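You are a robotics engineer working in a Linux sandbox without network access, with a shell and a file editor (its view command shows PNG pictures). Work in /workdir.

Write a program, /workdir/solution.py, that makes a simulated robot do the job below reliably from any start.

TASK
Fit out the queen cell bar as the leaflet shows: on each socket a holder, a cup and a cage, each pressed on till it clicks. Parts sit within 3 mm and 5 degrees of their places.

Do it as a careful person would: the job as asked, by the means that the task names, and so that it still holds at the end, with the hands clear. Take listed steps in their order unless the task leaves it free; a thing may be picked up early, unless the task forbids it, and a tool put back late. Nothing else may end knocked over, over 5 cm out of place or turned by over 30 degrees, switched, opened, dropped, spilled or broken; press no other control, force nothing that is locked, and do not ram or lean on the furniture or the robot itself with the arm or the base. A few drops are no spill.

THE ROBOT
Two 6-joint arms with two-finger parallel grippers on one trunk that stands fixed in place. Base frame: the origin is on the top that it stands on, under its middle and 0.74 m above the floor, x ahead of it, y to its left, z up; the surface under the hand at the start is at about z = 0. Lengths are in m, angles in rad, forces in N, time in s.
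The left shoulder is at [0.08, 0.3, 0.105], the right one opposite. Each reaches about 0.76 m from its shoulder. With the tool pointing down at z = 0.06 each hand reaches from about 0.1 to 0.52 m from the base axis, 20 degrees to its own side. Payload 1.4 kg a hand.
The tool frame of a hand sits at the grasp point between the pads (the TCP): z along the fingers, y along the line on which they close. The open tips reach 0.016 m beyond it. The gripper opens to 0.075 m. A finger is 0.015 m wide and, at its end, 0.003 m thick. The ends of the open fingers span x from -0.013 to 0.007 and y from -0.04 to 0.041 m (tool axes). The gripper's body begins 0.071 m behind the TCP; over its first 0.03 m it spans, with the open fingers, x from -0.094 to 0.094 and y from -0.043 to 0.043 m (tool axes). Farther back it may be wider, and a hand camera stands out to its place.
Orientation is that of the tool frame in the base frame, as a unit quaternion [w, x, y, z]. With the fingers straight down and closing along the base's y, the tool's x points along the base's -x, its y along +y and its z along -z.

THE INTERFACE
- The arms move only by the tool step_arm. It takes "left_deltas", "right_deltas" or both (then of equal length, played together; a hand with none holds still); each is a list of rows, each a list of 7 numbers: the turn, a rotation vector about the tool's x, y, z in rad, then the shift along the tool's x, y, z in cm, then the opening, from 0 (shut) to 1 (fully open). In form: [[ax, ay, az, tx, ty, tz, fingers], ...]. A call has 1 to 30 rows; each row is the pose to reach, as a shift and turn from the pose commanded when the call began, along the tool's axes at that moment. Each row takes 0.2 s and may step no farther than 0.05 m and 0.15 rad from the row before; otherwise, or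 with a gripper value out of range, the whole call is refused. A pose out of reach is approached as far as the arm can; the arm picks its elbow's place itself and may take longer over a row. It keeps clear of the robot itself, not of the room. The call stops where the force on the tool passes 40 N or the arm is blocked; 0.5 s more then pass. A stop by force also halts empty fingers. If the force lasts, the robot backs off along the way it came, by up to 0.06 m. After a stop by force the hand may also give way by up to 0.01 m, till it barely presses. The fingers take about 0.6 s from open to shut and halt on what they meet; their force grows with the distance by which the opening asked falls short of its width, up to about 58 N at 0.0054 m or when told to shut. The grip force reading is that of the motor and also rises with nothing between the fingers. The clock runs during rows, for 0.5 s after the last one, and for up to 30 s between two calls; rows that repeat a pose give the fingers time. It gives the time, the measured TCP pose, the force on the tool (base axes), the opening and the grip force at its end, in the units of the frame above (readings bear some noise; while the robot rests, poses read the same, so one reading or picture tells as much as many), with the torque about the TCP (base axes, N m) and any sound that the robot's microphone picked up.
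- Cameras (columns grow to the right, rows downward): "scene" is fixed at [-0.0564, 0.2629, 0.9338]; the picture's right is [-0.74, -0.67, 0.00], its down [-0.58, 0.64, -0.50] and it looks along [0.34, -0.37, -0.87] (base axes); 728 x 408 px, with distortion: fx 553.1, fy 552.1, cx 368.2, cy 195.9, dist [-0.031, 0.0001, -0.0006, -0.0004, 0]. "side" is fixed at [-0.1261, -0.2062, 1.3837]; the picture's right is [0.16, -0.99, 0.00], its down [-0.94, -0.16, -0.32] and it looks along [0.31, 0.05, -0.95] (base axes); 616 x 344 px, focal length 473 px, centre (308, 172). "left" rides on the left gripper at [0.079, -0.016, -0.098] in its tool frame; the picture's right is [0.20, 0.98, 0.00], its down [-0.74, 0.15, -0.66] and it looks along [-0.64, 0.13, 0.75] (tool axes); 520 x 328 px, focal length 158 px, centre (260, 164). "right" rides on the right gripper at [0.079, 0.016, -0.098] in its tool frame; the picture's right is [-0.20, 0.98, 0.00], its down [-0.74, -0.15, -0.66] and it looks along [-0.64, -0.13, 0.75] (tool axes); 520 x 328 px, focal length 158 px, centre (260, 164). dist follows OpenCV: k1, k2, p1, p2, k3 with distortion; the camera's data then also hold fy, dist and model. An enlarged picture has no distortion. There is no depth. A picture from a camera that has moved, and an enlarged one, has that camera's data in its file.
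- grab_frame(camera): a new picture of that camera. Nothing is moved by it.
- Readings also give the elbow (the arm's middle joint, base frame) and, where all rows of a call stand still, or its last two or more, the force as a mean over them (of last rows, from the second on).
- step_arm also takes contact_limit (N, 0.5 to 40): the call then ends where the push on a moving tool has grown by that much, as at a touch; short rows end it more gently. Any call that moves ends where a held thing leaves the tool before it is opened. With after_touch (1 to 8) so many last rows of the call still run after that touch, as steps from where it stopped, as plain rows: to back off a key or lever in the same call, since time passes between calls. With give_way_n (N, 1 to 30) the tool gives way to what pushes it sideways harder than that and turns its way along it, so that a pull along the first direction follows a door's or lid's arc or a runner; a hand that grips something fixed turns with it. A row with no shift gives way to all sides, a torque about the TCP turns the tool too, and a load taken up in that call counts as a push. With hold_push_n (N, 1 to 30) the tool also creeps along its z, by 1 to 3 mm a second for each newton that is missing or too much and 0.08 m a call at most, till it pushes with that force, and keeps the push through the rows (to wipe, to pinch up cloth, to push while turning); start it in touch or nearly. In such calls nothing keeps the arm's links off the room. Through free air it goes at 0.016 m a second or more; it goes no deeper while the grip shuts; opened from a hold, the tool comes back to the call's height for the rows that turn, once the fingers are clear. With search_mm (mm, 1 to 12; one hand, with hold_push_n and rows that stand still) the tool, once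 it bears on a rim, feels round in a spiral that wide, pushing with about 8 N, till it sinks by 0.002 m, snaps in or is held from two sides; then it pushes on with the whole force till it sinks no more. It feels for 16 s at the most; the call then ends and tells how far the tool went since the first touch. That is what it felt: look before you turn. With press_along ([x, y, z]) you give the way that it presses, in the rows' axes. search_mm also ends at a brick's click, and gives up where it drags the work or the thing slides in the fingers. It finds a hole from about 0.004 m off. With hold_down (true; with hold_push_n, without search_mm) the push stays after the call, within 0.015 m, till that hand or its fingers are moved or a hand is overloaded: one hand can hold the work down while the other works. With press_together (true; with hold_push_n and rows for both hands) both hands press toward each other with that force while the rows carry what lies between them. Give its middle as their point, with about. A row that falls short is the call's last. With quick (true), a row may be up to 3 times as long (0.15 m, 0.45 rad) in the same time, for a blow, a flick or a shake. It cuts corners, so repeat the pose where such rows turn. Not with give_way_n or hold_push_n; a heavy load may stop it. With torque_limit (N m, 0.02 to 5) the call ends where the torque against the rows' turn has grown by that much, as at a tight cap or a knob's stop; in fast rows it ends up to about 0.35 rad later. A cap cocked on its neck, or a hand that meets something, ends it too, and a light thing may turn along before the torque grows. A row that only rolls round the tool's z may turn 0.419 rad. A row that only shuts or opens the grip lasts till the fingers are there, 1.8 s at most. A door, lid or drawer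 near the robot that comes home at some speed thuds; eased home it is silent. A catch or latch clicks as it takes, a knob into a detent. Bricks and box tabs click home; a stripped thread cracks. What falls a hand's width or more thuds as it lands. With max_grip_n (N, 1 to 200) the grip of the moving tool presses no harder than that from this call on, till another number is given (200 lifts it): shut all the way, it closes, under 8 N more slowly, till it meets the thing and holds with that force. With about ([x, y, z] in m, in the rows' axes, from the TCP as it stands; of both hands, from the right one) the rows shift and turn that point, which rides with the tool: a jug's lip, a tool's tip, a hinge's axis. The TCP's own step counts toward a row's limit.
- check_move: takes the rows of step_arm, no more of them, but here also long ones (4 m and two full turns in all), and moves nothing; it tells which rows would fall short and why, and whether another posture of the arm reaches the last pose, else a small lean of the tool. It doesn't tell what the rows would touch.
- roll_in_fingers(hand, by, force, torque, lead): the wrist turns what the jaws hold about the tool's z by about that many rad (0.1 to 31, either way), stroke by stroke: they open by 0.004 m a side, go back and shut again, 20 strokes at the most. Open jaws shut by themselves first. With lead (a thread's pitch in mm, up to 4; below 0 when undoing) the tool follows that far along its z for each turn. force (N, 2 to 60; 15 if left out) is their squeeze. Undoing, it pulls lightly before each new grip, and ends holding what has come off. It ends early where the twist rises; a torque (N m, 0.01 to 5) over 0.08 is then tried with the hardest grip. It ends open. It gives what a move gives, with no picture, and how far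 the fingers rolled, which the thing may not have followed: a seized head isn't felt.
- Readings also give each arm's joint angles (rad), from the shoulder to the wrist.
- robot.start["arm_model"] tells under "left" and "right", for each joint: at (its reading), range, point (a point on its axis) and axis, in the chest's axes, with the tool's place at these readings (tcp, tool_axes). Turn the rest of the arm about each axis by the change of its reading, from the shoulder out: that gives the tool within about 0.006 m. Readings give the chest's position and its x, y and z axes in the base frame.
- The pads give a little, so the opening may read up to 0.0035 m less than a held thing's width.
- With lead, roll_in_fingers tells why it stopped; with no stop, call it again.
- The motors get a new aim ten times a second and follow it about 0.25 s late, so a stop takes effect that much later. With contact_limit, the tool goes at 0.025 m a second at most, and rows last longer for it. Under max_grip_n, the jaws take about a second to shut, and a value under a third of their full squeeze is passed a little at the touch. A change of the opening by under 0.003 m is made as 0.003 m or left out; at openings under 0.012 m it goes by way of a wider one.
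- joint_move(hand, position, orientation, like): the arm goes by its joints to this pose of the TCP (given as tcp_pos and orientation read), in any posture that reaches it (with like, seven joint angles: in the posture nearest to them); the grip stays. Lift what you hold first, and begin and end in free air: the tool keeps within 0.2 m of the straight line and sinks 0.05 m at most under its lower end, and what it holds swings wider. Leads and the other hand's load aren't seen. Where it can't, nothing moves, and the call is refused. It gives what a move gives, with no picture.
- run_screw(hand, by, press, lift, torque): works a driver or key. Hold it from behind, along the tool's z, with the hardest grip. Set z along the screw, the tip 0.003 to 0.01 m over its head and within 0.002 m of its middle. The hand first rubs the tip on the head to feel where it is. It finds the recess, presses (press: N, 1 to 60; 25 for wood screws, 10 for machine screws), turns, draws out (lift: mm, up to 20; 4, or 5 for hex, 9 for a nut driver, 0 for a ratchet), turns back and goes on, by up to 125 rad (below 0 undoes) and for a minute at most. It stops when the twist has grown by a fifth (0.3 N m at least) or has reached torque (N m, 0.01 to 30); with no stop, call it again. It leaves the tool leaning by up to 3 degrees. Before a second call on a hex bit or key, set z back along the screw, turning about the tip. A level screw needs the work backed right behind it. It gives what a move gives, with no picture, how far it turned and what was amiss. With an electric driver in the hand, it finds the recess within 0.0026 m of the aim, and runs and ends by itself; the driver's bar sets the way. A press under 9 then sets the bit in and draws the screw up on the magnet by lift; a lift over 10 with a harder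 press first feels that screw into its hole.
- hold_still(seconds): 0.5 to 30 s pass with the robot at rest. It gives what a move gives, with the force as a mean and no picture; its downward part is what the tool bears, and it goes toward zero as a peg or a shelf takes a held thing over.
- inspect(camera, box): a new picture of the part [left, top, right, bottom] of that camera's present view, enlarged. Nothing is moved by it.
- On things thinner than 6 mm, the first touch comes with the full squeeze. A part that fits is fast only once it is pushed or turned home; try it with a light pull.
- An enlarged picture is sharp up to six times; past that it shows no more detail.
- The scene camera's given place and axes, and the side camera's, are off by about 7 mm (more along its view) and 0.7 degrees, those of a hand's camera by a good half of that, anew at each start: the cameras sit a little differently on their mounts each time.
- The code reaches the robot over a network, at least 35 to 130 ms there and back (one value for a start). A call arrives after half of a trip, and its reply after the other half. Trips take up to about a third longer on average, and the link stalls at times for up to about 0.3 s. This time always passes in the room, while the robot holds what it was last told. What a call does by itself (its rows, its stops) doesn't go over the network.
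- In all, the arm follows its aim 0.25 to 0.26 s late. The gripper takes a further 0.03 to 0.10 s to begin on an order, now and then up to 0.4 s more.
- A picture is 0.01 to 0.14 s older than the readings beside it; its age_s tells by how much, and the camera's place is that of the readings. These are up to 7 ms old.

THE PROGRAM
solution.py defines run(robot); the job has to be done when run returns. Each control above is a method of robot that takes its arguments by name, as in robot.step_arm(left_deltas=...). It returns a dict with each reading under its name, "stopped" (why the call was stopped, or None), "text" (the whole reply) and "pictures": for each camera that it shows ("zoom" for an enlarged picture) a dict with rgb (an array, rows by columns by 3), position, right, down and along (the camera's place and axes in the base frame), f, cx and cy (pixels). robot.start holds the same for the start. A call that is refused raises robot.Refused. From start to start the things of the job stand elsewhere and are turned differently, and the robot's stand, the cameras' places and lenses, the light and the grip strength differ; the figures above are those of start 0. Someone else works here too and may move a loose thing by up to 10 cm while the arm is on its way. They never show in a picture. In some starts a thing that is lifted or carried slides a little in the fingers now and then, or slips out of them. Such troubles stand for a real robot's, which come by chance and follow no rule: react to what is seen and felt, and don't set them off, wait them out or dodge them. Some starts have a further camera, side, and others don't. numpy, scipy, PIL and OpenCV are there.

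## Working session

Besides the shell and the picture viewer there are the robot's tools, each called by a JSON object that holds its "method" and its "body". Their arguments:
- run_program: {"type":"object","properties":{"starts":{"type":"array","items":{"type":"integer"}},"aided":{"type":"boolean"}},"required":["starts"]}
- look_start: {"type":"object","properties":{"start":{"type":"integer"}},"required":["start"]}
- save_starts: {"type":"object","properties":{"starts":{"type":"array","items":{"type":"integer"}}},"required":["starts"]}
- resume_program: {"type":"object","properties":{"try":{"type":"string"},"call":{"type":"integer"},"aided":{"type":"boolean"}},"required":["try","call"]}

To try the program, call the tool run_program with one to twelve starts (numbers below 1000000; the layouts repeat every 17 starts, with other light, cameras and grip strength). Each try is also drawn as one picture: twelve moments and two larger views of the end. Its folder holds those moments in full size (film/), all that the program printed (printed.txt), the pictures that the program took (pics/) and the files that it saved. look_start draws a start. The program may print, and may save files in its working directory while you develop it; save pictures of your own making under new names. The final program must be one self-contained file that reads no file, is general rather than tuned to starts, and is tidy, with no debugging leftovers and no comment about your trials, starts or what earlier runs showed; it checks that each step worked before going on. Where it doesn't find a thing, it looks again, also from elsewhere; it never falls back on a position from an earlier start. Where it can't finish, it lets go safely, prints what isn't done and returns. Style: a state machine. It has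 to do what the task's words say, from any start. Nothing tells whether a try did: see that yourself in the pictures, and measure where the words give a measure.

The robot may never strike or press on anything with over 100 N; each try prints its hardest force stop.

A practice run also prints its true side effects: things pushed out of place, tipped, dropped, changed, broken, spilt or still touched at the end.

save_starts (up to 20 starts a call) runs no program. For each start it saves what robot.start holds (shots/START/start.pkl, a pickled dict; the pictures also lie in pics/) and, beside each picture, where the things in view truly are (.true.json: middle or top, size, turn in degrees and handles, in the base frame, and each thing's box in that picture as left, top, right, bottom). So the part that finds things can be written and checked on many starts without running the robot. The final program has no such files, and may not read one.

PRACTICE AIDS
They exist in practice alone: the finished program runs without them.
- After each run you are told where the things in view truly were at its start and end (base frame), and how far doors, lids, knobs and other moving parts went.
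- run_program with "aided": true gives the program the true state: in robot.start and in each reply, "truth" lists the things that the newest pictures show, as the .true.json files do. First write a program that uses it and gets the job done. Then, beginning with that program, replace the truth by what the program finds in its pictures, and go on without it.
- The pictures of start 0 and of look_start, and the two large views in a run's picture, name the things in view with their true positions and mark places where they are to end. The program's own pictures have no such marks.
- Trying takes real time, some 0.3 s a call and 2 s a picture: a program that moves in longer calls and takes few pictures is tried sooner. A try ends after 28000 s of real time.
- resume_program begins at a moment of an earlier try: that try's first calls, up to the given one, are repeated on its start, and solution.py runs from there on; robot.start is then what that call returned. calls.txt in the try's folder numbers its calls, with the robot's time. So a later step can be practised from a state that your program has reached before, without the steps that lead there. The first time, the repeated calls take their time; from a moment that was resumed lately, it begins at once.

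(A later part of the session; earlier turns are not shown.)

```bash
cd /workdir && grep -n "search\|UNSEEN\|LOST\|REFUSED\|\* \|no route\|barred" runs/024_start7/log.txt | cut -c1-200 | head -60; grep -n "PLAN cup" runs/024_start7/log.txt | cut -c1-160
```

```text
43:  * joint_move heard: snap None 
72:  * joint_move heard: snap None 
101:  * joint_move heard: snap None 
130:  * joint_move heard: snap None 
159:  * joint_move heard: snap None 
202:  * hold_still heard: snap None 
263:  * hold_still heard: snap None 
320:  * joint_move heard: snap None 
377:  * joint_move heard: snap None 
392:  * step_arm  stopped in row 3 (left hand): the held thing left the tool; the commanded pose is now the measured one [0.1, 0.2, 0.9]
397:  UNSEEN #158 [432.11 204.34   5.18] moved [0. 0. 0.] turned 0 ev 1.10 was 1.10 face [22.7   2.45] TRUE-est [92.1  19.24  1.82] tilt 0
399:[search] call 1381 t 1182 cpu 57 mem 263 filled [2 2 2 2 1]
412:  UNSEEN #159 [517.7  221.96   9.67] moved [0. 0. 0.] turned 0 ev 0.24 was 0.24 face [4.9  0.89] TRUE-est [ 6.51  1.62 -2.67] tilt 0
414:[search] call 1505 t 1263 cpu 73 mem 282 filled [2 2 2 2 1]
424:[search] call 1618 t 1322 cpu 86 mem 282 filled [2 2 2 2 1]
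435:  UNSEEN #160 [521.65 221.78   6.03] moved [0. 0. 0.] turned 0 ev 0.36 was 0.36 face [3.56 0.64] TRUE-est [2.56 1.8  0.97] tilt 0
437:[search] call 1732 t 1402 cpu 97 mem 282 filled [2 2 2 2 1]
449:  UNSEEN #161 [523.05 222.53   6.2 ] moved [0. 0. 0.] turned 0 ev 0.33 was 0.33 face [4.86 0.78] TRUE-est [1.16 1.05 0.8 ] tilt 0
451:[search] call 1849 t 1474 cpu 111 mem 282 filled [2 2 2 2 1]
462:  UNSEEN #162 [518.92 223.94   7.51] moved [0. 0. 0.] turned 0 ev 0.16 was 0.16 face [4.14 0.51] TRUE-est [ 5.29 -0.36 -0.51] tilt 0
464:[search] call 1977 t 1551 cpu 120 mem 283 filled [2 2 2 2 1]
475:  UNSEEN #163 [522.92 222.48   6.07] moved [0. 0. 0.] turned 0 ev 0.14 was 0.14 face [3.02 0.64] TRUE-est [1.29 1.1  0.93] tilt 0
477:[search] call 2102 t 1627 cpu 132 mem 283 filled [2 2 2 2 1]
488:  UNSEEN #164 [525.26 221.79   5.92] moved [0. 0. 0.] turned 0 ev 0.48 was 0.48 face [3.39 0.55] TRUE-est [-1.05  1.79  1.08] tilt 0
490:[search] call 2224 t 1704 cpu 144 mem 283 filled [2 2 2 2 1]
501:  UNSEEN #165 [524.62 223.28   6.9 ] moved [0. 0. 0.] turned 0 ev 0.16 was 0.16 face [3.7  1.67] TRUE-est [-0.41  0.3   0.1 ] tilt 0
503:[search] call 2346 t 1783 cpu 158 mem 283 filled [2 2 2 2 1]
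514:  UNSEEN #166 [528.03 221.76   3.75] moved [0. 0. 0.] turned 0 ev 0.27 was 0.27 face [3.51 0.59] TRUE-est [-3.82  1.81  3.25] tilt 0
516:[search] call 2467 t 1860 cpu 171 mem 283 filled [2 2 2 2 1]
533:[search] call 2601 t 1949 cpu 188 mem 283 filled [2 2 2 2 1]
544:  UNSEEN #169 [523.24 221.22   5.59] moved [0. 0. 0.] turned 0 ev 0.06 was 0.06 face [3.03 0.18] TRUE-est [0.97 2.35 1.41] tilt 0
546:[search] call 2720 t 2022 cpu 199 mem 283 filled [2 2 2 2 1]
561:  UNSEEN #171 [522.19 221.38   6.14] moved [0. 0. 0.] turned 0 ev 0.38 was 0.38 face [19.13  1.44] TRUE-est [2.02 2.2  0.86] tilt 0
564:END [2 2 2 2 1] {'survey': 1, 'choose': 45, 'approach': 32, 'grasp': 17, 'carry': 16, 'align': 9, 'press': 9, 'release': 9, 'set_down': 7, 'recover': 1, 'search': 13} calls 2856 real 1334
166:  PLAN cup [342.99 533.49   5.9 ] [ 0.03 -1.    0.02] l p[343. 523.  18.] b271 t44 l0 g24 c1.3 sNone
176:  PLAN cup [-0.49 -0.   15.63] [ 0.69 -0.   -0.72] l p[308. 285.  20.] b255 t-38 l0 g24 c3.5 sNone
180:  PLAN cup [304.77 274.16   7.2 ] [0. 0. 1.] l p[305. 274.  24.] b75 t-0 l0 g24 c0.0 sNone
189:  PLAN cup [ 2.05 -0.   16.46] [-0.  0. -1.] l p[239. 280.  61.] b180 t0 l0 g24 c0.0 s0
209:  PLAN cup [267.63 550.99   5.93] [-0.62 -0.79  0.01] l p[261. 543.  17.] b232 t44 l0 g24 c1.0 sNone
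213:  PLAN cup [267.75 550.21   6.24] [ 0.6   0.8  -0.05] l p[268. 551.  18.] b233 t-0 l0 g24 c0.0 sNone
223:  PLAN cup [-0.86 -0.   10.2 ] [-1.    0.    0.05] l p[306. 275.  16.] b285 t2 l0 g24 c7.5 sNone
227:  PLAN cup [306.74 275.15   5.9 ] [-0.26  0.96 -0.  ] l p[304. 285.  17.] b105 t44 l0 g24 c0.8 sNone
237:  PLAN cup [ 0.37 -0.   14.29] [ 0.72 -0.   -0.7 ] l p[311. 228.  19.] b240 t-38 l0 g24 c3.6 sNone
241:  PLAN cup [303.67 219.89   7.2 ] [0. 0. 1.] l p[303. 219.  24.] b60 t-0 l0 g24 c0.0 sNone
250:  PLAN cup [ 1.05 -0.   16.74] [ 0. -0. -1.] l p[238. 224.  62.] b180 t-0 l0 g24 c0.0 s1
270:  PLAN cup [290.68 163.81   6.15] [ 1.    0.07 -0.02] l p[291. 164.  17.] b184 t-0 l0 g24 c0.1 sNone
280:  PLAN cup [ 1.13  0.   10.58] [-1.   -0.    0.03] l p[306. 165.  17.] b255 t2 l0 g24 c7.5 sNone
284:  PLAN cup [305.24 163.44   5.9 ] [0.26 0.96 0.  ] l p[308. 174.  17.] b75 t44 l0 g24 c0.8 sNone
294:  PLAN cup [ 0.01 -0.   14.53] [ 0.72 -0.   -0.69] l p[310. 200.  19.] b240 t-38 l0 g24 c3.6 sNone
298:  PLAN cup [305.67 190.12   7.2 ] [0. 0. 1.] l p[306. 190.  24.] b75 t-0 l0 g24 c0.0 sNone
307:  PLAN cup [ 1.44 -0.   17.08] [-0.  0. -1.] l p[238. 168.  62.] b180 t0 l0 g24 c0.0 s2
327:  PLAN cup [304.56 101.17   6.16] [-0.52 -0.85 -0.03] l p[305. 102.  17.] b239 t-0 l0 g24 c0.1 sNone
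337:  PLAN cup [-0.19 -0.   10.  ] [ 1.   -0.    0.03] l p[306. 136.  16.] b75 t-2 l0 g24 c7.6 sNone
341:  PLAN cup [306.77 134.83   5.9 ] [0.26 0.97 0.  ] l p[310. 145.  17.] b75 t44 l0 g24 c0.8 sNone
351:  PLAN cup [ 0.   -0.   14.78] [ 0.72 -0.   -0.69] l p[311. 200.  19.] b240 t-38 l0 g24 c3.6 sNone
355:  PLAN cup [305.08 190.22   7.2 ] [0. 0. 1.] l p[305. 190.  24.] b75 t-0 l0 g24 c0.0 sNone
364:  PLAN cup [ 0.74 -0.   17.05] [ 0.01 -0.   -1.  ] l p[238. 112.  62.] b180 t-0 l0 g24 c0.0 s3
384:  PLAN cup [432.11 204.34   5.18] [-0.9  -0.43 -0.01] l p[420. 204.  20.] b205 t41 l-18 g24 c3.7 sNone
395:  PLAN cup [432.11 204.34   5.18] [-0.9  -0.43 -0.01] l p[433. 205.  16.] b205 t-0 l0 g24 c0.1 sNone
410:  PLAN cup [517.7  221.96   9.67] [0.91 0.4  0.05] l p[508. 218.  21.] b204 t44 l0 g24 c3.4 sNone
433:  PLAN cup [521.65 221.78   6.03] [0.97 0.26 0.02] l p[511. 221.  19.] b195 t43 l-10 g24 c5.0 sNone
447:  PLAN cup [523.05 222.53   6.2 ] [1.   0.07 0.02] l p[513. 222.  19.] b184 t30 l0 g24 c5.3 sNone
460:  PLAN cup [518.92 223.94   7.51] [ 0.93 -0.37  0.07] l p[509. 228.  19.] b158 t44 l0 g24 c2.6 sNone
473:  PLAN cup [522.92 222.48   6.07] [ 1.   -0.07  0.02] l p[512. 223.  18.] b176 t44 l0 g24 c4.2 sNone
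486:  PLAN cup [525.26 221.79   5.92] [ 0.83 -0.56 -0.01] l p[516. 228.  17.] b146 t44 l0 g24 c3.8 sNone
499:  PLAN cup [524.62 223.28   6.9 ] [-0.96  0.28  0.  ] l p[514. 224.  20.] b164 t43 l10 g24 c5.2 sNone
512:  PLAN cup [528.03 221.76   3.75] [ 0.98 -0.17 -0.02] l p[518. 226.  17.] b170 t43 l-10 g24 c5.9 sNone
525:  PLAN cup [523.58 222.69   6.34] [ 0.95 -0.31  0.01] l p[520. 224.  19.] b162 t30 l0 g18 c4.3 sNone
529:  PLAN cup [523.3  221.28   6.1 ] [-0.97  0.23 -0.03] l p[514. 228.  21.] b166 t41 l-18 g24 c5.9 sNone
542:  PLAN cup [523.24 221.22   5.59] [-0.94 -0.34 -0.07] l p[512. 222.  20.] b199 t42 l-18 g24 c7.4 sNone
555:  PLAN cup [523.12 221.24   5.98] [ 0.98 -0.17 -0.01] l p[513. 223.  19.] b170 t30 l0 g24 c5.3 sNone
559:  PLAN cup [522.19 221.38   6.14] [-1.    0.08 -0.03] l p[512. 227.  21.] b175 t41 l-18 g24 c7.1 sNone
```

View /workdir/runs/024_start7/film.png

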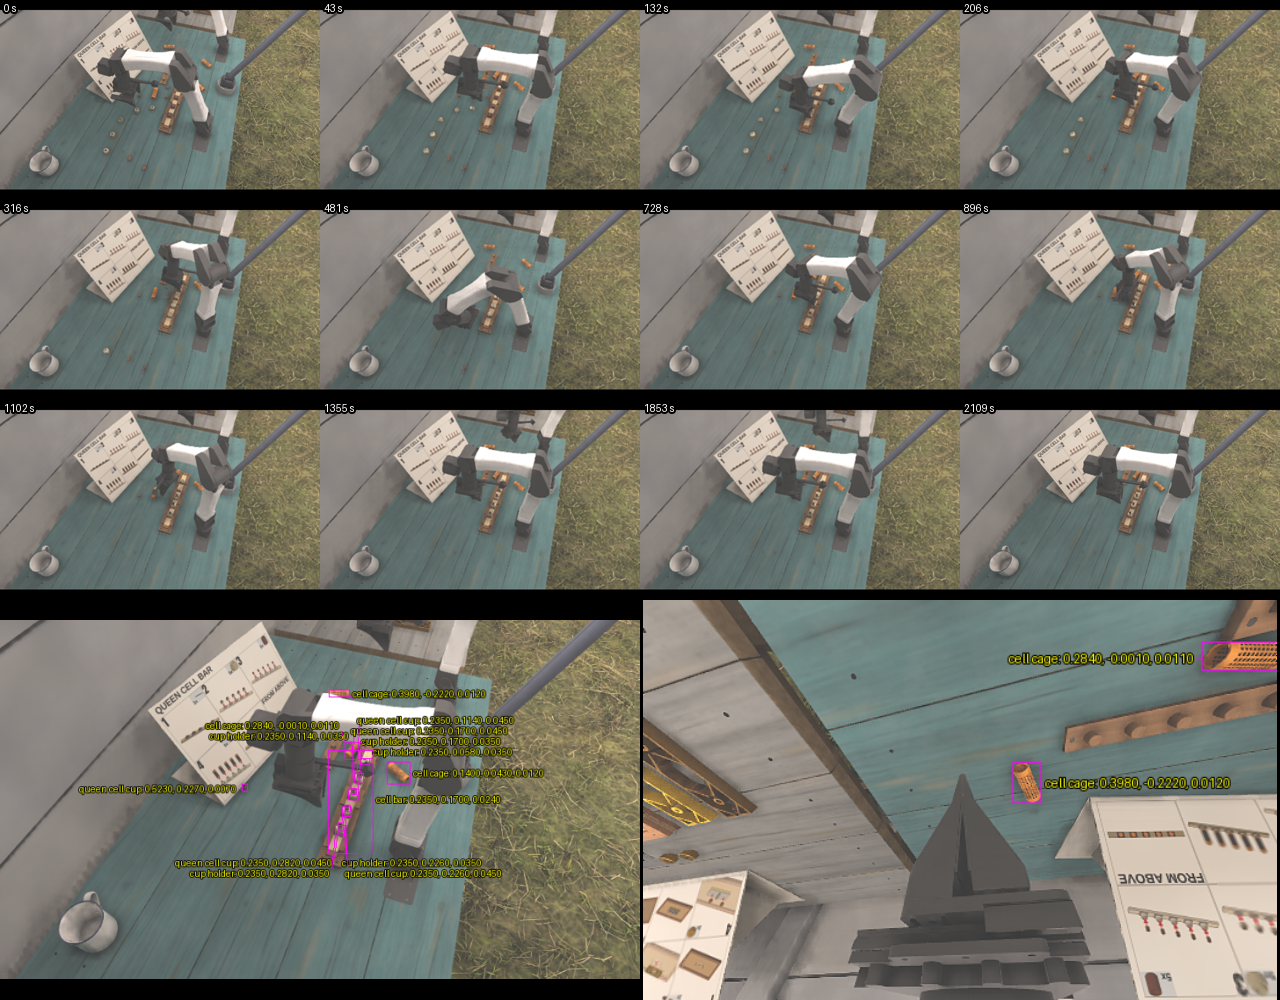

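```bash
cd /workdir && sed -n 383,412p runs/024_start7/log.txt | cut -c1-220; cat dev/pics.py; cat src/e_finding.py
```

```text
[choose] call 1329 t 1135 cpu 56 mem 263 filled [2 2 2 2 1]
  PLAN cup [432.11 204.34   5.18] [-0.9  -0.43 -0.01] l p[420. 204.  20.] b205 t41 l-18 g24 c3.7 sNone
[approach] call 1331 t 1135 cpu 56 mem 263 filled [2 2 2 2 1]
  seen #154 [432.48 201.02   3.48] moved [ 0.36 -3.32 -1.7 ] turned 1 ev 1.00 was 0.10 face [22.7   2.45] TRUE-est [-0.27  3.56  2.52] tilt 90
[grasp] call 1337 t 1141 cpu 56 mem 263 filled [2 2 2 2 1]
  follow #155 sup 0.99 n 85 [433.37 199.3    3.3 ] tool [15.48  4.48 34.72] gamma 46.7 side 0.1 gap 24.1 TRUE-est [-1.16  5.28  2.7 ] tilt 90
  touch [ 0.   -2.27 -5.24 -5.54 -5.86] [-5.1, 0.6, 12.2]
  follow #156 sup 0.88 n 86 [433.03 199.13   2.65] tool [ 2.29 -1.09 18.7 ] gamma 46.4 side -0.1 gap 24.1 TRUE-est [-0.82  5.44  3.35] tilt 90
  follow #157 sup 0.94 n 86 [433.32 199.2    2.88] tool [ 2.22 -1.06 18.88] gamma 46.4 side -0.1 gap 24.1 TRUE-est [-1.11  5.37  3.12] tilt 90
  * step_arm  stopped in row 3 (left hand): the held thing left the tool; the commanded pose is now the measured one [0.1, 0.2, 0.9]
[recover] call 1366 t 1169 cpu 56 mem 263 filled [2 2 2 2 1]
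[choose] call 1373 t 1176 cpu 56 mem 263 filled [2 2 2 2 1]
  PLAN cup [432.11 204.34   5.18] [-0.9  -0.43 -0.01] l p[433. 205.  16.] b205 t-0 l0 g24 c0.1 sNone
[approach] call 1375 t 1176 cpu 57 mem 263 filled [2 2 2 2 1]
  UNSEEN #158 [432.11 204.34   5.18] moved [0. 0. 0.] turned 0 ev 1.10 was 1.10 face [22.7   2.45] TRUE-est [92.1  19.24  1.82] tilt 0
[choose] call 1381 t 1182 cpu 57 mem 263 filled [2 2 2 2 1]
[search] call 1381 t 1182 cpu 57 mem 263 filled [2 2 2 2 1]
bar [236.87 167.72  24.81] offset [-1.21  3.42  0.  ] true [235. 170.  24.] Counter({'cage': 7, 'cup': 1})
    cage [ 397.18 -225.      8.61] [ 0.96  0.3  -0.02] ev 1.16 TRUE-est [ 2.03 -0.42  3.39] tilt 90
    cage [285.16  -2.85  10.49] [ 0.26  0.96 -0.04] ev 0.70 TRUE-est [ 0.05 -1.58  0.51] tilt 90
    cage [ 135.74 -149.98   14.07] [ 0.82 -0.57 -0.03] ev 0.01 TRUE-est [ 1.47 -0.44 -2.07] tilt 90
    cage [358.62 165.91  11.29] [-0.12  0.99  0.04] ev 0.54 TRUE-est [-0.41  0.66  0.71] tilt 90
    cage [139.71  40.61  14.75] [ 0.84 -0.54  0.01] ev 0.37 TRUE-est [ 1.5  -1.03 -2.75] tilt 90
    cage [ 106.51 -156.1    13.64] [0.56 0.81 0.14] ev 0.00 TRUE-est [30.7   5.67 -1.64] tilt 90
    cage [ 140.19 -179.53   12.44] [0.57 0.82 0.06] ev 0.00 TRUE-est [-2.98 29.11 -0.44] tilt 90
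    cup [517.7  221.96   9.67] [0.91 0.4  0.05] ev 0.24 TRUE-est [ 6.51  1.62 -2.67] tilt 0
[choose] call 1495 t 1242 cpu 71 mem 282 filled [2 2 2 2 1]
  PLAN cup [517.7  221.96   9.67] [0.91 0.4  0.05] l p[508. 218.  21.] b204 t44 l0 g24 c3.4 sNone
[approach] call 1497 t 1242 cpu 72 mem 282 filled [2 2 2 2 1]
  UNSEEN #159 [517.7  221.96   9.67] moved [0. 0. 0.] turned 0 ev 0.24 was 0.24 face [4.9  0.89] TRUE-est [ 6.51  1.62 -2.67] tilt 0
from common import *
def load_pic(run,n):
    d=pickle.load(open(f'{run}/dbg/{n:04d}.pkl','rb'));px=cv2.imread(f'{run}/dbg/{n:04d}.png')[:,:,::-1].copy()
    if run not in CH:
        f=sorted(glob.glob(run+'/ck/*.pkl'))[0];st=pickle.load(open(f,'rb'))[1];CH[run]={}
        for a in st['arms']:
            c=object.__new__(Chain);c.__dict__.update(a['chain']);CH[run][a['side']]=c
    v=d['view'];view=View(dict(rgb=px,f=v['f'],cx=v['centre'][0]+.5,cy=v['centre'][1]+.5),v['white'],CH[run][v['side']],v['q'],v['lag'],v['gap'])
    d['shape']=Bar(d['shape']) if isinstance(d['shape'],int) else KN.get(d['shape'],STUD)
    d['blockers']=[Part(KN.get(b[0],STUD),*b[1:4]) for b in d['blockers']]
    return view,d
CH={}
def R_(r):
    a,b=r.split('_');return '/workdir/runs/%03d_start%s'%(int(a),b)
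if __name__=='__main__':
    ims=[];run=None;raw='-r' in sys.argv;cols=3
    for a in sys.argv[1:]:
        if a=='-r': continue
        if a[0]=='c': cols=int(a[1:]);continue
        if '_' in a: run=R_(a);continue
        v,d=load_pic(run,int(a))
        im=bgr(v) if raw else draw(v,[(d['shape'],d['centre'],d['axes'],d['blockers'])])
        cv2.putText(im,'%s %s'%(a,d['tag']),(5,15),0,.5,(0,255,255),1);ims.append(im)
    mont(ims,'/workdir/v/a.png',cols,1)


# ---------------------------------------------------------------- finding the bar and the parts

class Part:
    """A part in the room or in a tool's frame.

    evidence tells how surely its axis points to its top, tries how often it went down on each
    socket without a click, moves how often it was set down on the table.
    """

    def __init__(self, kind, centre, axis, evidence=0.0):
        self.kind, self.centre, self.axis, self.evidence = kind, centre, axis, evidence
        self.tries, self.moves = np.zeros(len(Bar.SOCKETS)), 0

    @property
    def ends(self):
        """Its foot and its top."""
        return self.centre + np.outer([-0.5, 0.5], self.axis) * self.kind.length

    @property
    def cylinder(self):
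        return np.r_[self.centre, self.axis, self.kind.length / 2, self.kind.radius]

    def at(self, centre, axis):
        """The same part in another pose."""
        part = copy.copy(self)
        part.centre, part.axis = centre, axis
        return part

    def in_tool(self, p, R):
        return self.at(R.T @ (self.centre - p), R.T @ self.axis)

    def between_pads(self):
        """The part, given in the tool's frame, once the fingers have centred and squared it."""
        square = [1, 0, 1] if abs(self.axis[1]) < 0.7 else [0, 1, 0]
        return self.at(self.centre * [1, 0, 1], unit(self.axis * square))

    def in_room(self, p, R):
        return self.at(p + R @ self.centre, R @ self.axis)


class Mosaic:
    """What a set of views shows of the table, laid on the plan."""

    def __init__(self, views):
        self.views, self.qualities = views, []
        self.free = np.zeros(Plan.SHAPE, np.float32)
        colours, pale, weights = 0.0, 0.0, np.full((2,) + Plan.SHAPE, 1e-3, np.float32)
        for view in views:
            layers, quality = from_above(view, [kind.name for kind in KINDS], 0.008)
            colours, weights[0] = colours + quality * np.array(layers), weights[0] + quality
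            self.qualities.append((255 * quality).astype(np.uint8))
            layers, quality = from_above(view, ["holder"], Bar.TOP)
            pale, weights[1] = pale + quality * layers[0], weights[1] + quality
            layers, quality = from_above(view, ["table"], 0.0)
            self.free = np.maximum(self.free, layers[0] * (quality > 0.02))
            view.layers.clear()
        self.bulky = cv2.morphologyEx((self.free < 0.5).astype(np.uint8), cv2.MORPH_OPEN, Plan.disc(0.05)) > 0
        self.colours, self.pale = dict(zip(KINDS, colours / weights[0])), pale / weights[1]

    def views_of(self, point, count):
        """The views that show a point best."""
        merits = [quality[Plan.cell(point)] / np.linalg.norm(view.place - point)
                  for view, quality in zip(self.views, self.qualities)]
        return [self.views[k].around(point) for k in np.argsort(merits)[::-1][:count] if merits[k] > 0]

    def bar(self):
        """The bar's fit, from its row of pale patches with table on either side; or None."""
        best = (0.0, None, None)
        for angle in np.radians(np.arange(-180, 0, 3)):
            along, across = stencil(angle, 0.19)
            gaps = np.abs(along % Bar.PITCH - Bar.PITCH / 2) < Bar.PITCH / 2 - Bar.PLATE
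            patches = gaps & (along < Bar.HALF_LENGTH) & (across < Bar.HALF_WIDTH)
            dark = ~patches & (along < 0.19) & (across < 0.024)
            score = mean_under(self.pale, patches / patches.sum() - 1.5 * dark / dark.sum())
            cell = np.unravel_index(score.argmax(), Plan.SHAPE)
            if score[cell] > best[0]:
                best = (score[cell], Plan.place(cell, Bar.TOP), spun(angle, 2))
        if best[0] < 0.15:
            return None
        views = sorted(self.views, key=lambda view: np.linalg.norm(view.place - best[1]))[:5]
        fit = Fit(views, Bar(), best[1], best[2], belief([0.006, 0.006, 0.003], [0.003, 0.003, 0.05]), reach=0.004)
        for view in views:
            view.layers.clear()
        return fit if fit.support > 0.3 else None

    def candidates(self, kind):
        """Places of the right colour and size for a kind of part, with the way that it may lie."""
        colour, found = self.colours[kind], []
        shapes = [(0.0, 0.0)] + [(a, kind.length / 2) for a in np.radians(np.arange(0, 180, 10)) if kind is CAGE]
        scores = []
        for angle, half in shapes:
            along, across = stencil(angle, half + kind.radius + 0.012)
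            beyond = np.maximum(along - half, across - kind.radius) if half else np.hypot(along, across) - kind.radius
            inner, ring = beyond < -0.001, (beyond > 0.004) & (beyond < 0.011)
            scores.append(mean_under(colour, inner / inner.sum() - 1.5 * ring / ring.sum())
                          + 0.2 * mean_under(self.free, ring / ring.sum()))
        which, score = np.argmax(scores, 0), np.max(scores, 0) * ~self.bulky
        while score.max() > 0.3 and len(found) < 12:
            cell = np.unravel_index(score.argmax(), Plan.SHAPE)
            angle, half = shapes[which[cell]]
            found.append((Plan.place(cell, 0.0), angle if half else None))
            Plan.draw(score, found[-1][0], heading(angle) * half, kind.radius + 0.004, 0)
        return found

    def parts(self, kinds, bar, blockers=()):
        """The parts of these kinds that are not on the bar, the largest first."""
        parts = []
        for kind in sorted(kinds, key=lambda kind: -kind.length):
            for place, angle in self.candidates(kind):
                views = self.views_of(place + UP * kind.radius, 3)
                on_bar = np.all(np.abs((place - bar.centre) @ bar.axes)[:2] < [Bar.HALF_LENGTH + 0.02, Bar.HALF_WIDTH])
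                part = None if on_bar or not views else recognise(views, kind, place, 0.006, angle, blockers)
                if part and cylinder_distance(part.centre, [other.cylinder for other in parts]) > 0.3 * kind.radius:
                    parts.append(part)
        return parts


def stencil(angle, radius):
    """Distances along and across a line through the middle of a square of plan cells."""
    n = int(radius / Plan.CELL + 0.5)
    x, y = np.mgrid[-n:n + 1, -n:n + 1] * Plan.CELL
    return np.abs(x * np.cos(angle) + y * np.sin(angle)), np.abs(y * np.cos(angle) - x * np.sin(angle))


def mean_under(image, weights):
    return cv2.filter2D(image, -1, weights.astype(np.float32), borderType=cv2.BORDER_CONSTANT)


def recognise(views, kind, place, reach, angle=None, blockers=()):
    """The part that rests near place, standing or lying; None if there is none."""
    ground = place * [1, 1, 0] + UP * max(0.0, place[2] - kind.length / 2)
    full = np.arange(0, (2 if kind is HOLDER else 1) * np.pi, np.pi / 12)
    angles = full if angle is None else angle + np.array([0.0, -0.15, 0.15])
    best, fits = 0.0, []
    for tilt, favour in kind.attitudes:
        axes = np.sin(tilt) * heading(angles if abs(np.cos(tilt)) < 0.9 else np.zeros(1)) + np.cos(tilt) * UP
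        poses, trials = [(ground + UP * kind.lowest(axis), frame_of(axis)) for axis in axes], []
        for view in views:
            trials.append(match_at_rest(view, kind, poses, reach, blockers))
            if trials[-1][0] > 1.3:
                poses = [(poses[0][0], trials[-1][1].axes)]
        merit = favour * sum(merit for merit, _ in trials)
        if merit > best:
            best, fits = merit, [fit for merit, fit in trials if merit > 1.05 and fit.support > 0.55]
    fits = [fit for fit in fits if colour_share(fit.views[0], kind, fit.centre, fit.axis)
            > (0.15 + 0.15 * fit.axis[2] ** 2) * ramp(fit.support, 1.1, 0.8)]
    if not fits:
        return None
    axis = fits[0].axis
    evidence = 1.0 if kind is HOLDER else sum(top_evidence(fit) * np.sign(fit.axis @ axis) for fit in fits)
    return Part(kind, np.median([fit.centre for fit in fits], 0), axis if evidence >= 0 else -axis, abs(evidence))


def match_at_rest(view, kind, poses, reach, blockers):
    """(merit, fit) of the best of these resting poses; a lying cage may also slope."""
    height = poses[0][0][2]
    score, centre, axes = best_match(view, kind, poses, [reach, reach, 0.004], blockers)
    if kind is CAGE and abs(axes[2, 2]) < 0.5:
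        poses = [(centre + UP * abs(slope) * 0.03, axes @ rot([turn, slope, 0]))
                 for turn in (0, -0.08, 0.08) for slope in (0, -0.1, 0.1, -0.22, 0.22)]
        score, centre, axes = best_match(view, kind, poses, 0.004, blockers)
    if score < 0.2:
        return 0.0, None
    slope = 0.06 if kind is CAGE else 0.03
    fit = Fit([view], kind, centre, axes, belief([0.01, 0.01, 0.003], [slope, slope, 0.2]), blockers,
              expected=np.r_[centre[:2], height])
    return score + fit.support, fit


def colour_share(view, kind, centre, axis):
    """How much of a part's side, or of its upper rim, has the part's colour in a view."""
    spread = np.mgrid[-2:3, -2:3].reshape(2, -1).T / 2
    sideways = unit(np.cross(axis, centre - view.place))
    patches = [centre + spread @ [0.35 * kind.length * axis, 0.7 * kind.radius * sideways]]
    if is_standing(axis):
        patches.append(centre + UP * kind.length / 2 + heading(np.arange(12) * np.pi / 6) * (kind.bore + 0.0005))
    patches = [points[~view.hidden_by_hand(points)] for points in patches]
    return max(view.sample(view.layer(kind.name), view.project(points)[0]).mean() if len(points) else 0.0
               for points in patches)


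def top_evidence(fit):
    """From -1 to 1, positive if the fit's axis points to the part's top: a cup's open end, a cage's closed one."""
    view, kind, axis = fit.views[0], fit.shape, fit.axis
    end = np.sign((view.place - fit.centre) @ axis)
    middle = fit.centre + axis * end * kind.length / 2
    radii = np.r_[np.array([0.25, 0.5, 0.72]) * kind.bore, (kind.bore + kind.radius) / 2 - 0.0001]
    face = (radii[:, None, None] * heading(np.arange(0, 2 * np.pi, np.pi / 12))).reshape(-1, 3)
    points = middle + face @ frame_of(axis).T
    uv, depth = view.project(points)
    shown = view.inside(uv) & ~view.hidden_by_hand(points)
    rim = np.arange(len(face)) >= 72
    if (shown & ~rim).sum() < 36 or (shown & rim).sum() < 8:
        return 0.0
    size = kind.bore * view.f / depth.mean() * abs(unit(view.place - middle) @ axis)
    light = np.log(view.sample(cv2.GaussianBlur(view.layer("rgb")[..., 0], (0, 0), 0.1 + size / 24), uv) + 1)
    if is_standing(axis):
        hollow = (np.median(light[shown & rim]) - np.median(light[shown & ~rim])) / 0.16
    else:
        plane, inner = face[shown & ~rim] + UP, light[shown & ~rim]
        shading = plane @ np.linalg.lstsq(plane, inner, rcond=None)[0]
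        hollow = np.ptp(np.percentile([inner, inner - shading], [8, 92], axis=1), axis=0).min() / (0.04 if kind is CUP else 0.085)
    DEV_H[:] = [size, hollow]  # DEV
    return float(end * ramp(size, 1.5, 12.0) * np.clip(np.log(max(hollow, 0.1)) * 1.5, -1, 1) * (1 if kind is CUP else -1))
DEV_H, DEV_S = [0, 0], [0, 0, 0]  # DEV


def swung_cage(view, held):
    """A held cage that may have swung about the pads; None if its outline doesn't show."""
    part = held.in_room(view.tcp, view.tool)
    frame = np.column_stack([np.cross(view.tool[:, 1], part.axis), view.tool[:, 1], part.axis])
    lever = part.axis * (([0, 0, 0.009] - held.centre) @ held.axis)
    swings = [rot(frame[:, 1] * angle) for angle in np.linspace(-0.14, 0.14, 15)]
    poses = [(part.centre + lever - swing @ lever, swing @ frame) for swing in swings]
    score, centre, axes = best_match(view, CAGE, poses, [0.0, 0.0007, 0.0], frame=frame)
    at_pads = np.block([[np.eye(3), -skew(lever)], [np.zeros((3, 3)), np.eye(3)]])
    fit = Fit([view], CAGE, centre, axes, at_pads.T @ belief([0.0003, 0.0005, 0.0003], [0.01, 0.03, 0.1], frame) @ at_pads)
    DEV_S[:] = [score, fit.support, np.degrees(rotvec(fit.axes @ frame.T) @ frame[:, 1])]  # DEV
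    return held.at(fit.centre, fit.axis).in_tool(view.tcp, view.tool) if score > 0.35 and fit.support > 0.5 else None


def slid_part(before, now, held):
    """A held part that may have slid along its axis from one view to another; None if it looks otherwise."""
    part, reach = held.in_room(before.tcp, before.tool), held.kind.length / 2 + 1.6 * held.kind.radius
    grid = np.mgrid[reach - 0.05:reach:0.0003, -held.kind.radius:held.kind.radius:0.0005].reshape(2, -1).T
    points, frame = part.centre + grid @ [part.axis, before.tool[:, 1]], frame_of(part.axis)
    shown = held.kind.in_outline((points - part.centre) @ frame / 1.06, (before.place - part.centre) @ frame / 1.06)
    points = points[shown & before.inside(before.project(points)[0]) & ~before.hidden_by_hand(points, 0.0012)]
    pattern = before.sample(before.layer("strokes"), before.project(points)[0])
    slides = np.arange(-0.006, 0.0101, 0.0002)
    moved = now.tcp + ((points - before.tcp) @ before.tool + slides[:, None, None] * held.axis) @ now.tool.T
    likeness = (now.sample(now.layer("strokes"), now.project(moved)[0]) * pattern).sum((1, 2)) / (pattern ** 2).sum()
    best = np.argmax(likeness - 5 * np.abs(slides))
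    DEV_H[:] = [likeness[best], likeness[np.abs(slides - slides[best]) > 0.0015].max(), slides[best] * 1e3]  # DEV
    return held.at(held.centre + slides[best] * held.axis, held.axis) if likeness[best] > 0.3 else None


def fine_calibration(chains, mosaic, bar, parts):
    """Improve the arms' errors, and the places of the bar and the parts, on their edges in every view."""
    adjustment = Adjustment(chains)
    for part in parts:
        rest = part.kind.lowest(part.axis)
        mark = adjustment.add_mark(part.kind.name, np.r_[part.centre[:2], rest], 0.004 if part.kind is CAGE else 0.001)
        for view in mosaic.views_of(part.centre, 8):
            score, centre, axes = best_match(view, part.kind, [(part.centre, frame_of(part.axis))], [0.014, 0.014, 0.004])
            fit = Fit([view], part.kind, centre, axes, belief(0.006, 0.06))
            if score > 0.35 and fit.support > 0.8:
                adjustment.add_sighting(view, mark, fit.centre, 0.003, 0.03 if part.kind is CAGE else 1.0)
    sockets = bar.centre + np.outer(Bar.SOCKETS, bar.axes[:, 0])
    marks = [adjustment.add_mark("socket", np.r_[place[:2], Bar.TOP], 0.0005) for place in sockets]
    for view in mosaic.views:
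        shown = view.inside(view.project(sockets)[0], 20) & ~view.hidden_by_hand(sockets)
        shown &= unit(sockets - view.place)[:, 2] < -0.55
        if shown.sum() > 1:
            score, centre, axes = best_match(view, Bar(), [(bar.centre, bar.axes)], [0.014, 0.014, 0.008])
            fit = Fit([view], Bar(), centre, axes, belief(0.006, 0.02), reach=0.003)
            for k in np.flatnonzero(shown & (score > 0.3) & (fit.support > 0.6)):
                adjustment.add_sighting(view, marks[k], fit.centre + fit.axes[:, 0] * Bar.SOCKETS[k], 0.003, 0.02)
        view.layers.clear()
    adjustment.solve(5)
    for view in mosaic.views:
        view.update()
    for part, mark in zip(parts, adjustment.marks):
        part.centre = mark["place"]
    return adjustment
```

```bash
cd /workdir/dev && python3 pics.py 24_7 154 155 156 157 158 159 160 161 171 c3
```

```text
(no output)
```

View /workdir/v/a.png

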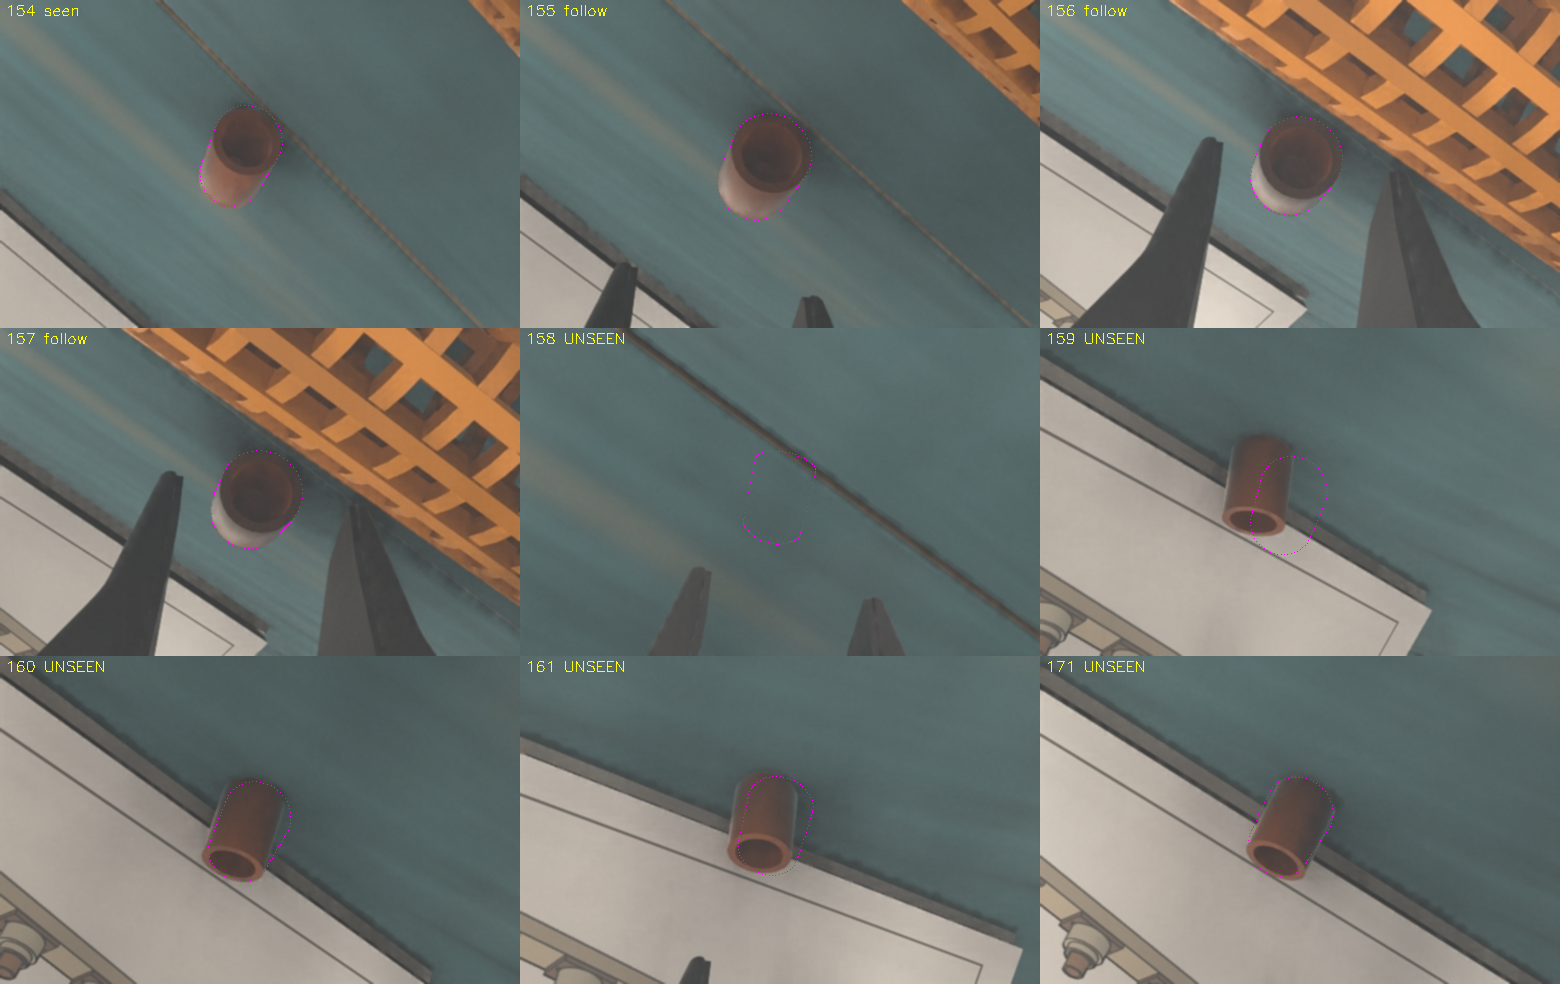

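```bash
cd /workdir && sed -n 1360,1368p runs/024_start7/calls.txt | cut -c1-200; sed -n 260,402p src/b_vision.py; cat dev/t47.py
```

```text
1360 1162.4 s joint_move
1361 1163.5 s hold_still
1362 1164.3 s joint_move
1363 1165.4 s hold_still
1364 1165.5 s inspect
1365 1167.7 s step_arm
1366 1168.6 s step_arm
1367 1169.4 s joint_move
1368 1170.5 s hold_still
        rows = []
        for sign in (-1, 1):
            for z in np.arange(0.014, -0.028, -0.0015):
                flare = 0.17 if z > -0.0103 else 0.4
                rows.append((0.0065, sign * (self.gap / 2 + finger_thickness(z)), z, 0, sign * flare, -1, 0, sign, 0))
            rows += [(0.0065, sign * (self.gap / 2 + y), 0.0162, 0, 1, 0, 0, 0, 1)
                     for y in np.linspace(0.0008, 0.002, 8)]
        return np.array(rows, float)


# ---------------------------------------------------------------- fitting a shape to its edges

def visible_edges(view, shape, centre, axes, blockers=()):
    """Edge points that show in a view: in the room, in the picture, and their normals there."""
    rows = shape.edges(axes.T @ (view.place - centre), axes[2])
    points, along, across = centre + rows[:, :3] @ axes.T, rows[:, 3:6] @ axes.T, rows[:, 6:] @ axes.T
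    uv, depth = view.project(points)
    keep = view.inside(uv) & (depth > 0.02)
    if keep.any() and not isinstance(shape, Fingers):
        keep[keep] = ~view.hidden_by_hand(points[keep])
    for part in blockers:
        frame, sight = frame_of(part.axis), points - view.place
        near = np.linalg.norm(np.cross(unit(sight), part.centre - view.place), axis=1) < part.kind.length + 0.005
        for shift in (-0.0008, 0.0008) if (keep & near).any() else ():
            keep &= ~part.kind.in_outline((points + across * shift - part.centre) @ frame,
                                          (view.place - part.centre) @ frame)
    points, along, across, uv = points[keep], along[keep], across[keep], uv[keep]
    normals = unit(view.project(points + along * 1e-4)[0] - uv)[:, ::-1] * [1, -1]
    normals *= np.sign(((view.project(points + across * 1e-4)[0] - uv) * normals).sum(1))[:, None]
    return points, uv, normals


def edge_image(view, shape, axes, scale):
    """The layer that a shape's edges show in; a cage's mesh is filled in."""
    if shape is not CAGE:
        return view.layer("cream" if shape is CUP and is_standing(axes[:, 2]) else shape.layer)
    size = 2 * int(0.0019 * scale + 0.5) + 1
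    key = ("filled", size)
    if key not in view.layers:
        disc = cv2.getStructuringElement(cv2.MORPH_ELLIPSE, (size, size))
        view.layers[key] = cv2.morphologyEx(view.layer(shape.layer), cv2.MORPH_CLOSE, disc)
    return view.layers[key]


def best_match(view, shape, poses, reach, blockers=(), frame=np.eye(3)):
    """Try each pose at every shift within reach (m, along the axes of frame).

    Gives (score, centre, axes) of the one with the most contrast across its edges.
    """
    reach = np.broadcast_to(reach, 3)
    scale = view.f / view.project(poses[0][0])[1]
    step = max(0.0005, 1.2 / scale, reach.max() / 10)
    counts = np.rint(reach / step).astype(int)
    grid = np.mgrid[tuple(slice(-n, n + 1) for n in counts)].reshape(3, -1).T
    shifts = grid * step @ frame.T
    seen = np.ascontiguousarray((shifts @ view.axes).T, np.float32)
    cost = 0.05 * ((grid / np.maximum(counts, 1)) ** 2).sum(1)
    image = cv2.GaussianBlur(edge_image(view, shape, poses[0][1], scale), (0, 0), 0.3 * step * scale) / shape.contrast
    best = (-1.0, *poses[0])
    for centre, axes in poses:
        points, _, normals = visible_edges(view, shape, centre, axes, blockers)
        if len(points) < 12:
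            continue
        few = np.linspace(0, len(points) - 1, min(len(points), 90)).astype(int)
        x, y, z = ((points[few] - view.place) @ view.axes).T.astype(np.float32)[..., None] + seen[:, None]
        zoom = view.f / np.maximum(z, 0.01)
        u, v = x * zoom + float(view.centre[0]), y * zoom + float(view.centre[1])
        du, dv = (normals[few] * max(scale * step, 1.5)).T.astype(np.float32)[..., None]
        inner, outer = (cv2.remap(image, u + k * du, v + k * dv, cv2.INTER_LINEAR, borderValue=np.nan) for k in (-1, 1))
        scores = np.nansum(np.tanh(inner - outer), 0) / (len(few) + 7) - cost
        k = scores.argmax()
        if scores[k] > best[0]:
            best = (float(scores[k]), centre + shifts[k], axes)
    return best


def edge_offsets(view, image, uv, normals, reach):
    """How far along each normal the image falls most steeply, and by how much it falls there."""
    steps = np.arange(-np.ceil(reach) - 4, np.ceil(reach) + 4.1, 0.5)
    lines = uv[:, None] + normals[:, None] * steps[None, :, None]
    sideways = normals[:, None, ::-1] * [1, -1]
    profiles = sum(view.sample(image, np.clip(lines + sideways * k, 0, view.size - 1)) for k in (-1, 0, 1)) / 3
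    fall = -ndimage.gaussian_filter1d(profiles, 1.6, axis=1, order=1, mode="nearest") * 8
    peaks = (fall[:, 1:-1] >= fall[:, :-2]) & (fall[:, 1:-1] > fall[:, 2:]) & (np.abs(steps[1:-1]) <= reach)
    merit = np.where(peaks, np.sqrt(np.maximum(fall[:, 1:-1], 0)) * np.exp(-(steps[1:-1] / reach) ** 2), 0)
    k, i = merit.argmax(1) + 1, np.arange(len(uv))
    a, b, c = fall[i, k - 1], fall[i, k], fall[i, k + 1]
    fraction = np.clip(0.5 * (a - c) / np.minimum(a - 2 * b + c, -1e-6), -1, 1)
    return steps[k] + 0.5 * fraction, np.where(merit.max(1) > 0, b, 0)


def belief(shift, turn, frame=np.eye(3)):
    """Information matrix of a pose from its spreads along and about a frame's axes."""
    info = np.zeros((6, 6))
    info[:3, :3] = frame @ np.diag(np.broadcast_to(shift, 3) ** -2.0) @ frame.T
    info[3:, 3:] = frame @ np.diag(np.broadcast_to(turn, 3) ** -2.0) @ frame.T
    return info


class Fit:
    """A pose refined on the edges in one or more views.

    support is the share of the visible edge points that lie on an edge in the picture.
    """

    def __init__(self, views, shape, centre, axes, info, blockers=(), expected=None, reach=0.0015):
        expected = centre if expected is None else expected
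        self.views, self.shape, self.centre, self.axes = views, shape, centre, axes
        self.support, self.count, self.info = 0.0, 0, info
        for span in (reach, 0.7 * reach, 0.0008, 0.0006, 0.0005):
            terms = [term for term in (self.measure(view, span, blockers) for view in views) if term]
            if not terms:
                self.support = 0.0
                return
            J, miss, weight, tolerance = (np.concatenate(column) for column in zip(*terms))
            moved = np.r_[self.centre - expected, rotvec(self.axes @ axes.T)]
            step = np.zeros(6)
            for loose in (3.0, 1.5, 1.0, 1.0):
                w = weight / (1 + ((miss - J @ step) / (loose * tolerance)) ** 2) ** 2
                self.info = info + (J.T * w) @ J
                step = np.linalg.solve(self.info, (J.T * w) @ miss - info @ moved)
            self.centre, self.axes = self.centre + step[:3], rot(step[3:]) @ self.axes
        self.count = len(miss)
        self.support = float(np.mean((weight > 0) & (np.abs(miss - J @ step) < tolerance)))

    @property
    def axis(self):
        return self.axes[:, 2]

    def measure(self, view, span, blockers):
        points, uv, normals = visible_edges(view, self.shape, self.centre, self.axes, blockers)
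        if len(points) < 10:
            return None
        depth = view.project(points)[1]
        scale = view.f / np.median(depth)
        image = edge_image(view, self.shape, self.axes, scale)
        miss, fall = edge_offsets(view, image, uv, normals, max(2.0, span * scale))
        slant = (normals * (uv - view.centre)).sum(1) / view.f
        by_shift = np.column_stack([normals, -slant]) @ view.axes.T * (view.f / depth)[:, None]
        J = np.hstack([by_shift, np.cross(points - self.centre, by_shift)])
        noise = np.hypot(0.4, 0.00008 * scale)
        weight = (fall > 7) * ramp(fall, 0, 25) * min(1.0, 30 / len(points)) / noise ** 2
        return J, miss, weight, np.full(len(miss), 2.2 * noise)
# recognition test on all logged approach pictures with truth
from pics import *
import os
def collect():
    rows=[]
    for run in sorted(glob.glob('/workdir/runs/0[12]*_start*')):
        if not glob.glob(run+'/ck/*.pkl'): continue
        for f in sorted(glob.glob(run+'/dbg/*.pkl')):
            d=pickle.load(open(f,'rb'))
            if d['tag'] not in('seen','UNSEEN') or not d.get('truth') or not d.get('extra'): continue
            T=[t for t in d['truth'] if t['name'].endswith(d['shape'])]
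            if not T: continue
            exp=d['extra'][1]
            t=min(T,key=lambda t:np.linalg.norm(np.array(t['centre'])-d['offset']-exp))
            c=np.array(t['centre'])-d['offset']
            if np.linalg.norm(c-exp)<.02: rows.append((run,int(f[-8:-4]),d['shape'],c,t['tilt'],exp))
    pickle.dump(rows,open('appr2.pkl','wb'));return rows
def test(kinds,rows,only=None):
    ims=[];res=Counter();errs={}
    for run,n,k,c,tilt,exp in rows:
        if k not in kinds or (only is not None and round(tilt/30)*30 not in only): continue
        v,d=load_pic(run,n);kind=KN[k]
        s=recognise([v],kind,exp,0.016)
        if s is None: out='none'
        else:
            tl=np.degrees(np.arccos(s.axis[2]));out='ok' if abs(tl-tilt)<15 else 'wrong%d'%(round(tl/30)*30)
            if out=='ok': errs.setdefault((k,round(tilt/30)*30),[]).append((s.centre-c)[2]*1e3)
        res[k,round(tilt/30)*30,out]+=1
        if out!='ok':
            r=run[-10:].replace('start','');print(r,n,k,tilt,out,end='; ')
            im=draw(v,[(kind,s.centre,frame_of(s.axis))]) if s else bgr(v);uv=v.project(c)[0].astype(int).clip(0,[520,328])
            im=np.pad(im,((100,100),(100,100),(0,0)))[uv[1]:uv[1]+200,uv[0]:uv[0]+200].copy()
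            cv2.putText(im,'%s %d %s %d'%(r,n,out,tilt),(2,12),0,.42,(0,255,255),1);ims.append(im)
    print();print(sorted(res.items()));print({k:np.percentile(e,[5,50,95]) for k,e in errs.items()})
    if ims: mont(ims[:28],'/workdir/v/a.png',7,1)
if __name__=='__main__':
    rows=collect() if '-c' in sys.argv else pickle.load(open('appr2.pkl','rb'))
    print(Counter((r[2],round(r[4]/30)*30) for r in rows))
    test(sys.argv[1:],rows)
```

```bash
cd /workdir/dev && time python3 t47.py -c cup 2>&1 | tail -5
```

```text
Counter({('cup', 90): 576, ('holder', 0): 219, ('cup', 0): 200, ('cup', 180): 174, ('cage', 90): 85, ('cage', 0): 74, ('holder', 120): 12, ('holder', 180): 3})
017_4 400 cup 90 none; 017_7 298 cup 90 none; 021_1 162 cup 90 none; 021_1 165 cup 90 none; 021_1 166 cup 90 none; 021_1 168 cup 90 none; 021_1 169 cup 90 none; 021_1 172 cup 90 none; 021_1 174 cup 90 none; 021_1 175 cup 90 none; 021_1 177 cup 90 none; 021_1 179 cup 90 none; 021_1 183 cup 90 none; 021_1 186 cup 90 none; 021_1 194 cup 90 none; 021_1 196 cup 90 none; 021_1 198 cup 90 none; 021_1 200 cup 90 none; 021_1 202 cup 90 none; 021_1 204 cup 90 none; 021_1 219 cup 90 none; 021_1 223 cup 90 none; 021_1 224 cup 90 none; 021_1 226 cup 90 none; 021_1 228 cup 90 none; 021_1 230 cup 90 none; 021_1 232 cup 90 none; 021_1 239 cup 90 none; 021_1 241 cup 90 none; 021_1 243 cup 90 none; 021_1 245 cup 90 none; 021_1 247 cup 90 none; 021_1 251 cup 90 none; 021_1 253 cup 90 none; 021_1 255 cup 90 none; 021_1 258 cup 90 none; 021_1 259 cup 90 none; 021_1 261 cup 90 none; 021_1 263 cup 90 none; 021_1 266 cup 90 none; 021_1 267 cup 90 none; 021_1 269 cup 90 none; 021_1 271 cup 90 none; 021_1 273 cup 90 none; 021_1 275 cup 90 none; 021_1 283 cup 90 none; 021_1 285 cup 90 none; 021_1 289 cup 90 none; 021_1 291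 cup 90 none; 021_1 297 cup 90 none; 021_1 301 cup 90 none; 021_1 303 cup 90 none; 021_1 305 cup 90 none; 021_1 309 cup 90 none; 021_1 311 cup 90 none; 021_1 314 cup 90 none; 021_1 316 cup 90 none; 021_1 318 cup 90 none; 021_1 320 cup 90 none; 021_1 324 cup 90 none; 021_1 326 cup 90 none; 021_1 328 cup 90 none; 021_1 330 cup 90 none; 021_1 332 cup 90 none; 021_1 334 cup 90 none; 021_1 336 cup 90 none; 021_1 338 cup 90 none; 021_1 342 cup 90 none; 021_1 344 cup 90 none; 021_5 96 cup 90 none; 021_5 100 cup 90 none; 021_5 184 cup 90 none; 024_7 159 cup 0 none; 024_7 160 cup 0 none; 024_7 161 cup 0 none; 024_7 162 cup 0 none; 024_7 163 cup 0 none; 024_7 164 cup 0 none; 024_7 165 cup 0 none; 024_7 166 cup 0 none; 024_7 167 cup 0 wrong90; 024_7 168 cup 0 wrong90; 024_7 169 cup 0 none; 024_7 170 cup 0 wrong90; 024_7 171 cup 0 none; 
[(('cup', 0, 'none'), 10), (('cup', 0, 'ok'), 187), (('cup', 0, 'wrong90'), 3), (('cup', 90, 'none'), 72), (('cup', 90, 'ok'), 504), (('cup', 180, 'ok'), 174)]
{('cup', 90): array([-2.2 ,  1.37,  4.93]), ('cup', 0): array([0.09, 1.28, 3.81]), ('cup', 180): array([0.75, 1.12, 2.77])}
real	1m45.978s
user	1m47.882s
sys	0m16.210s
```

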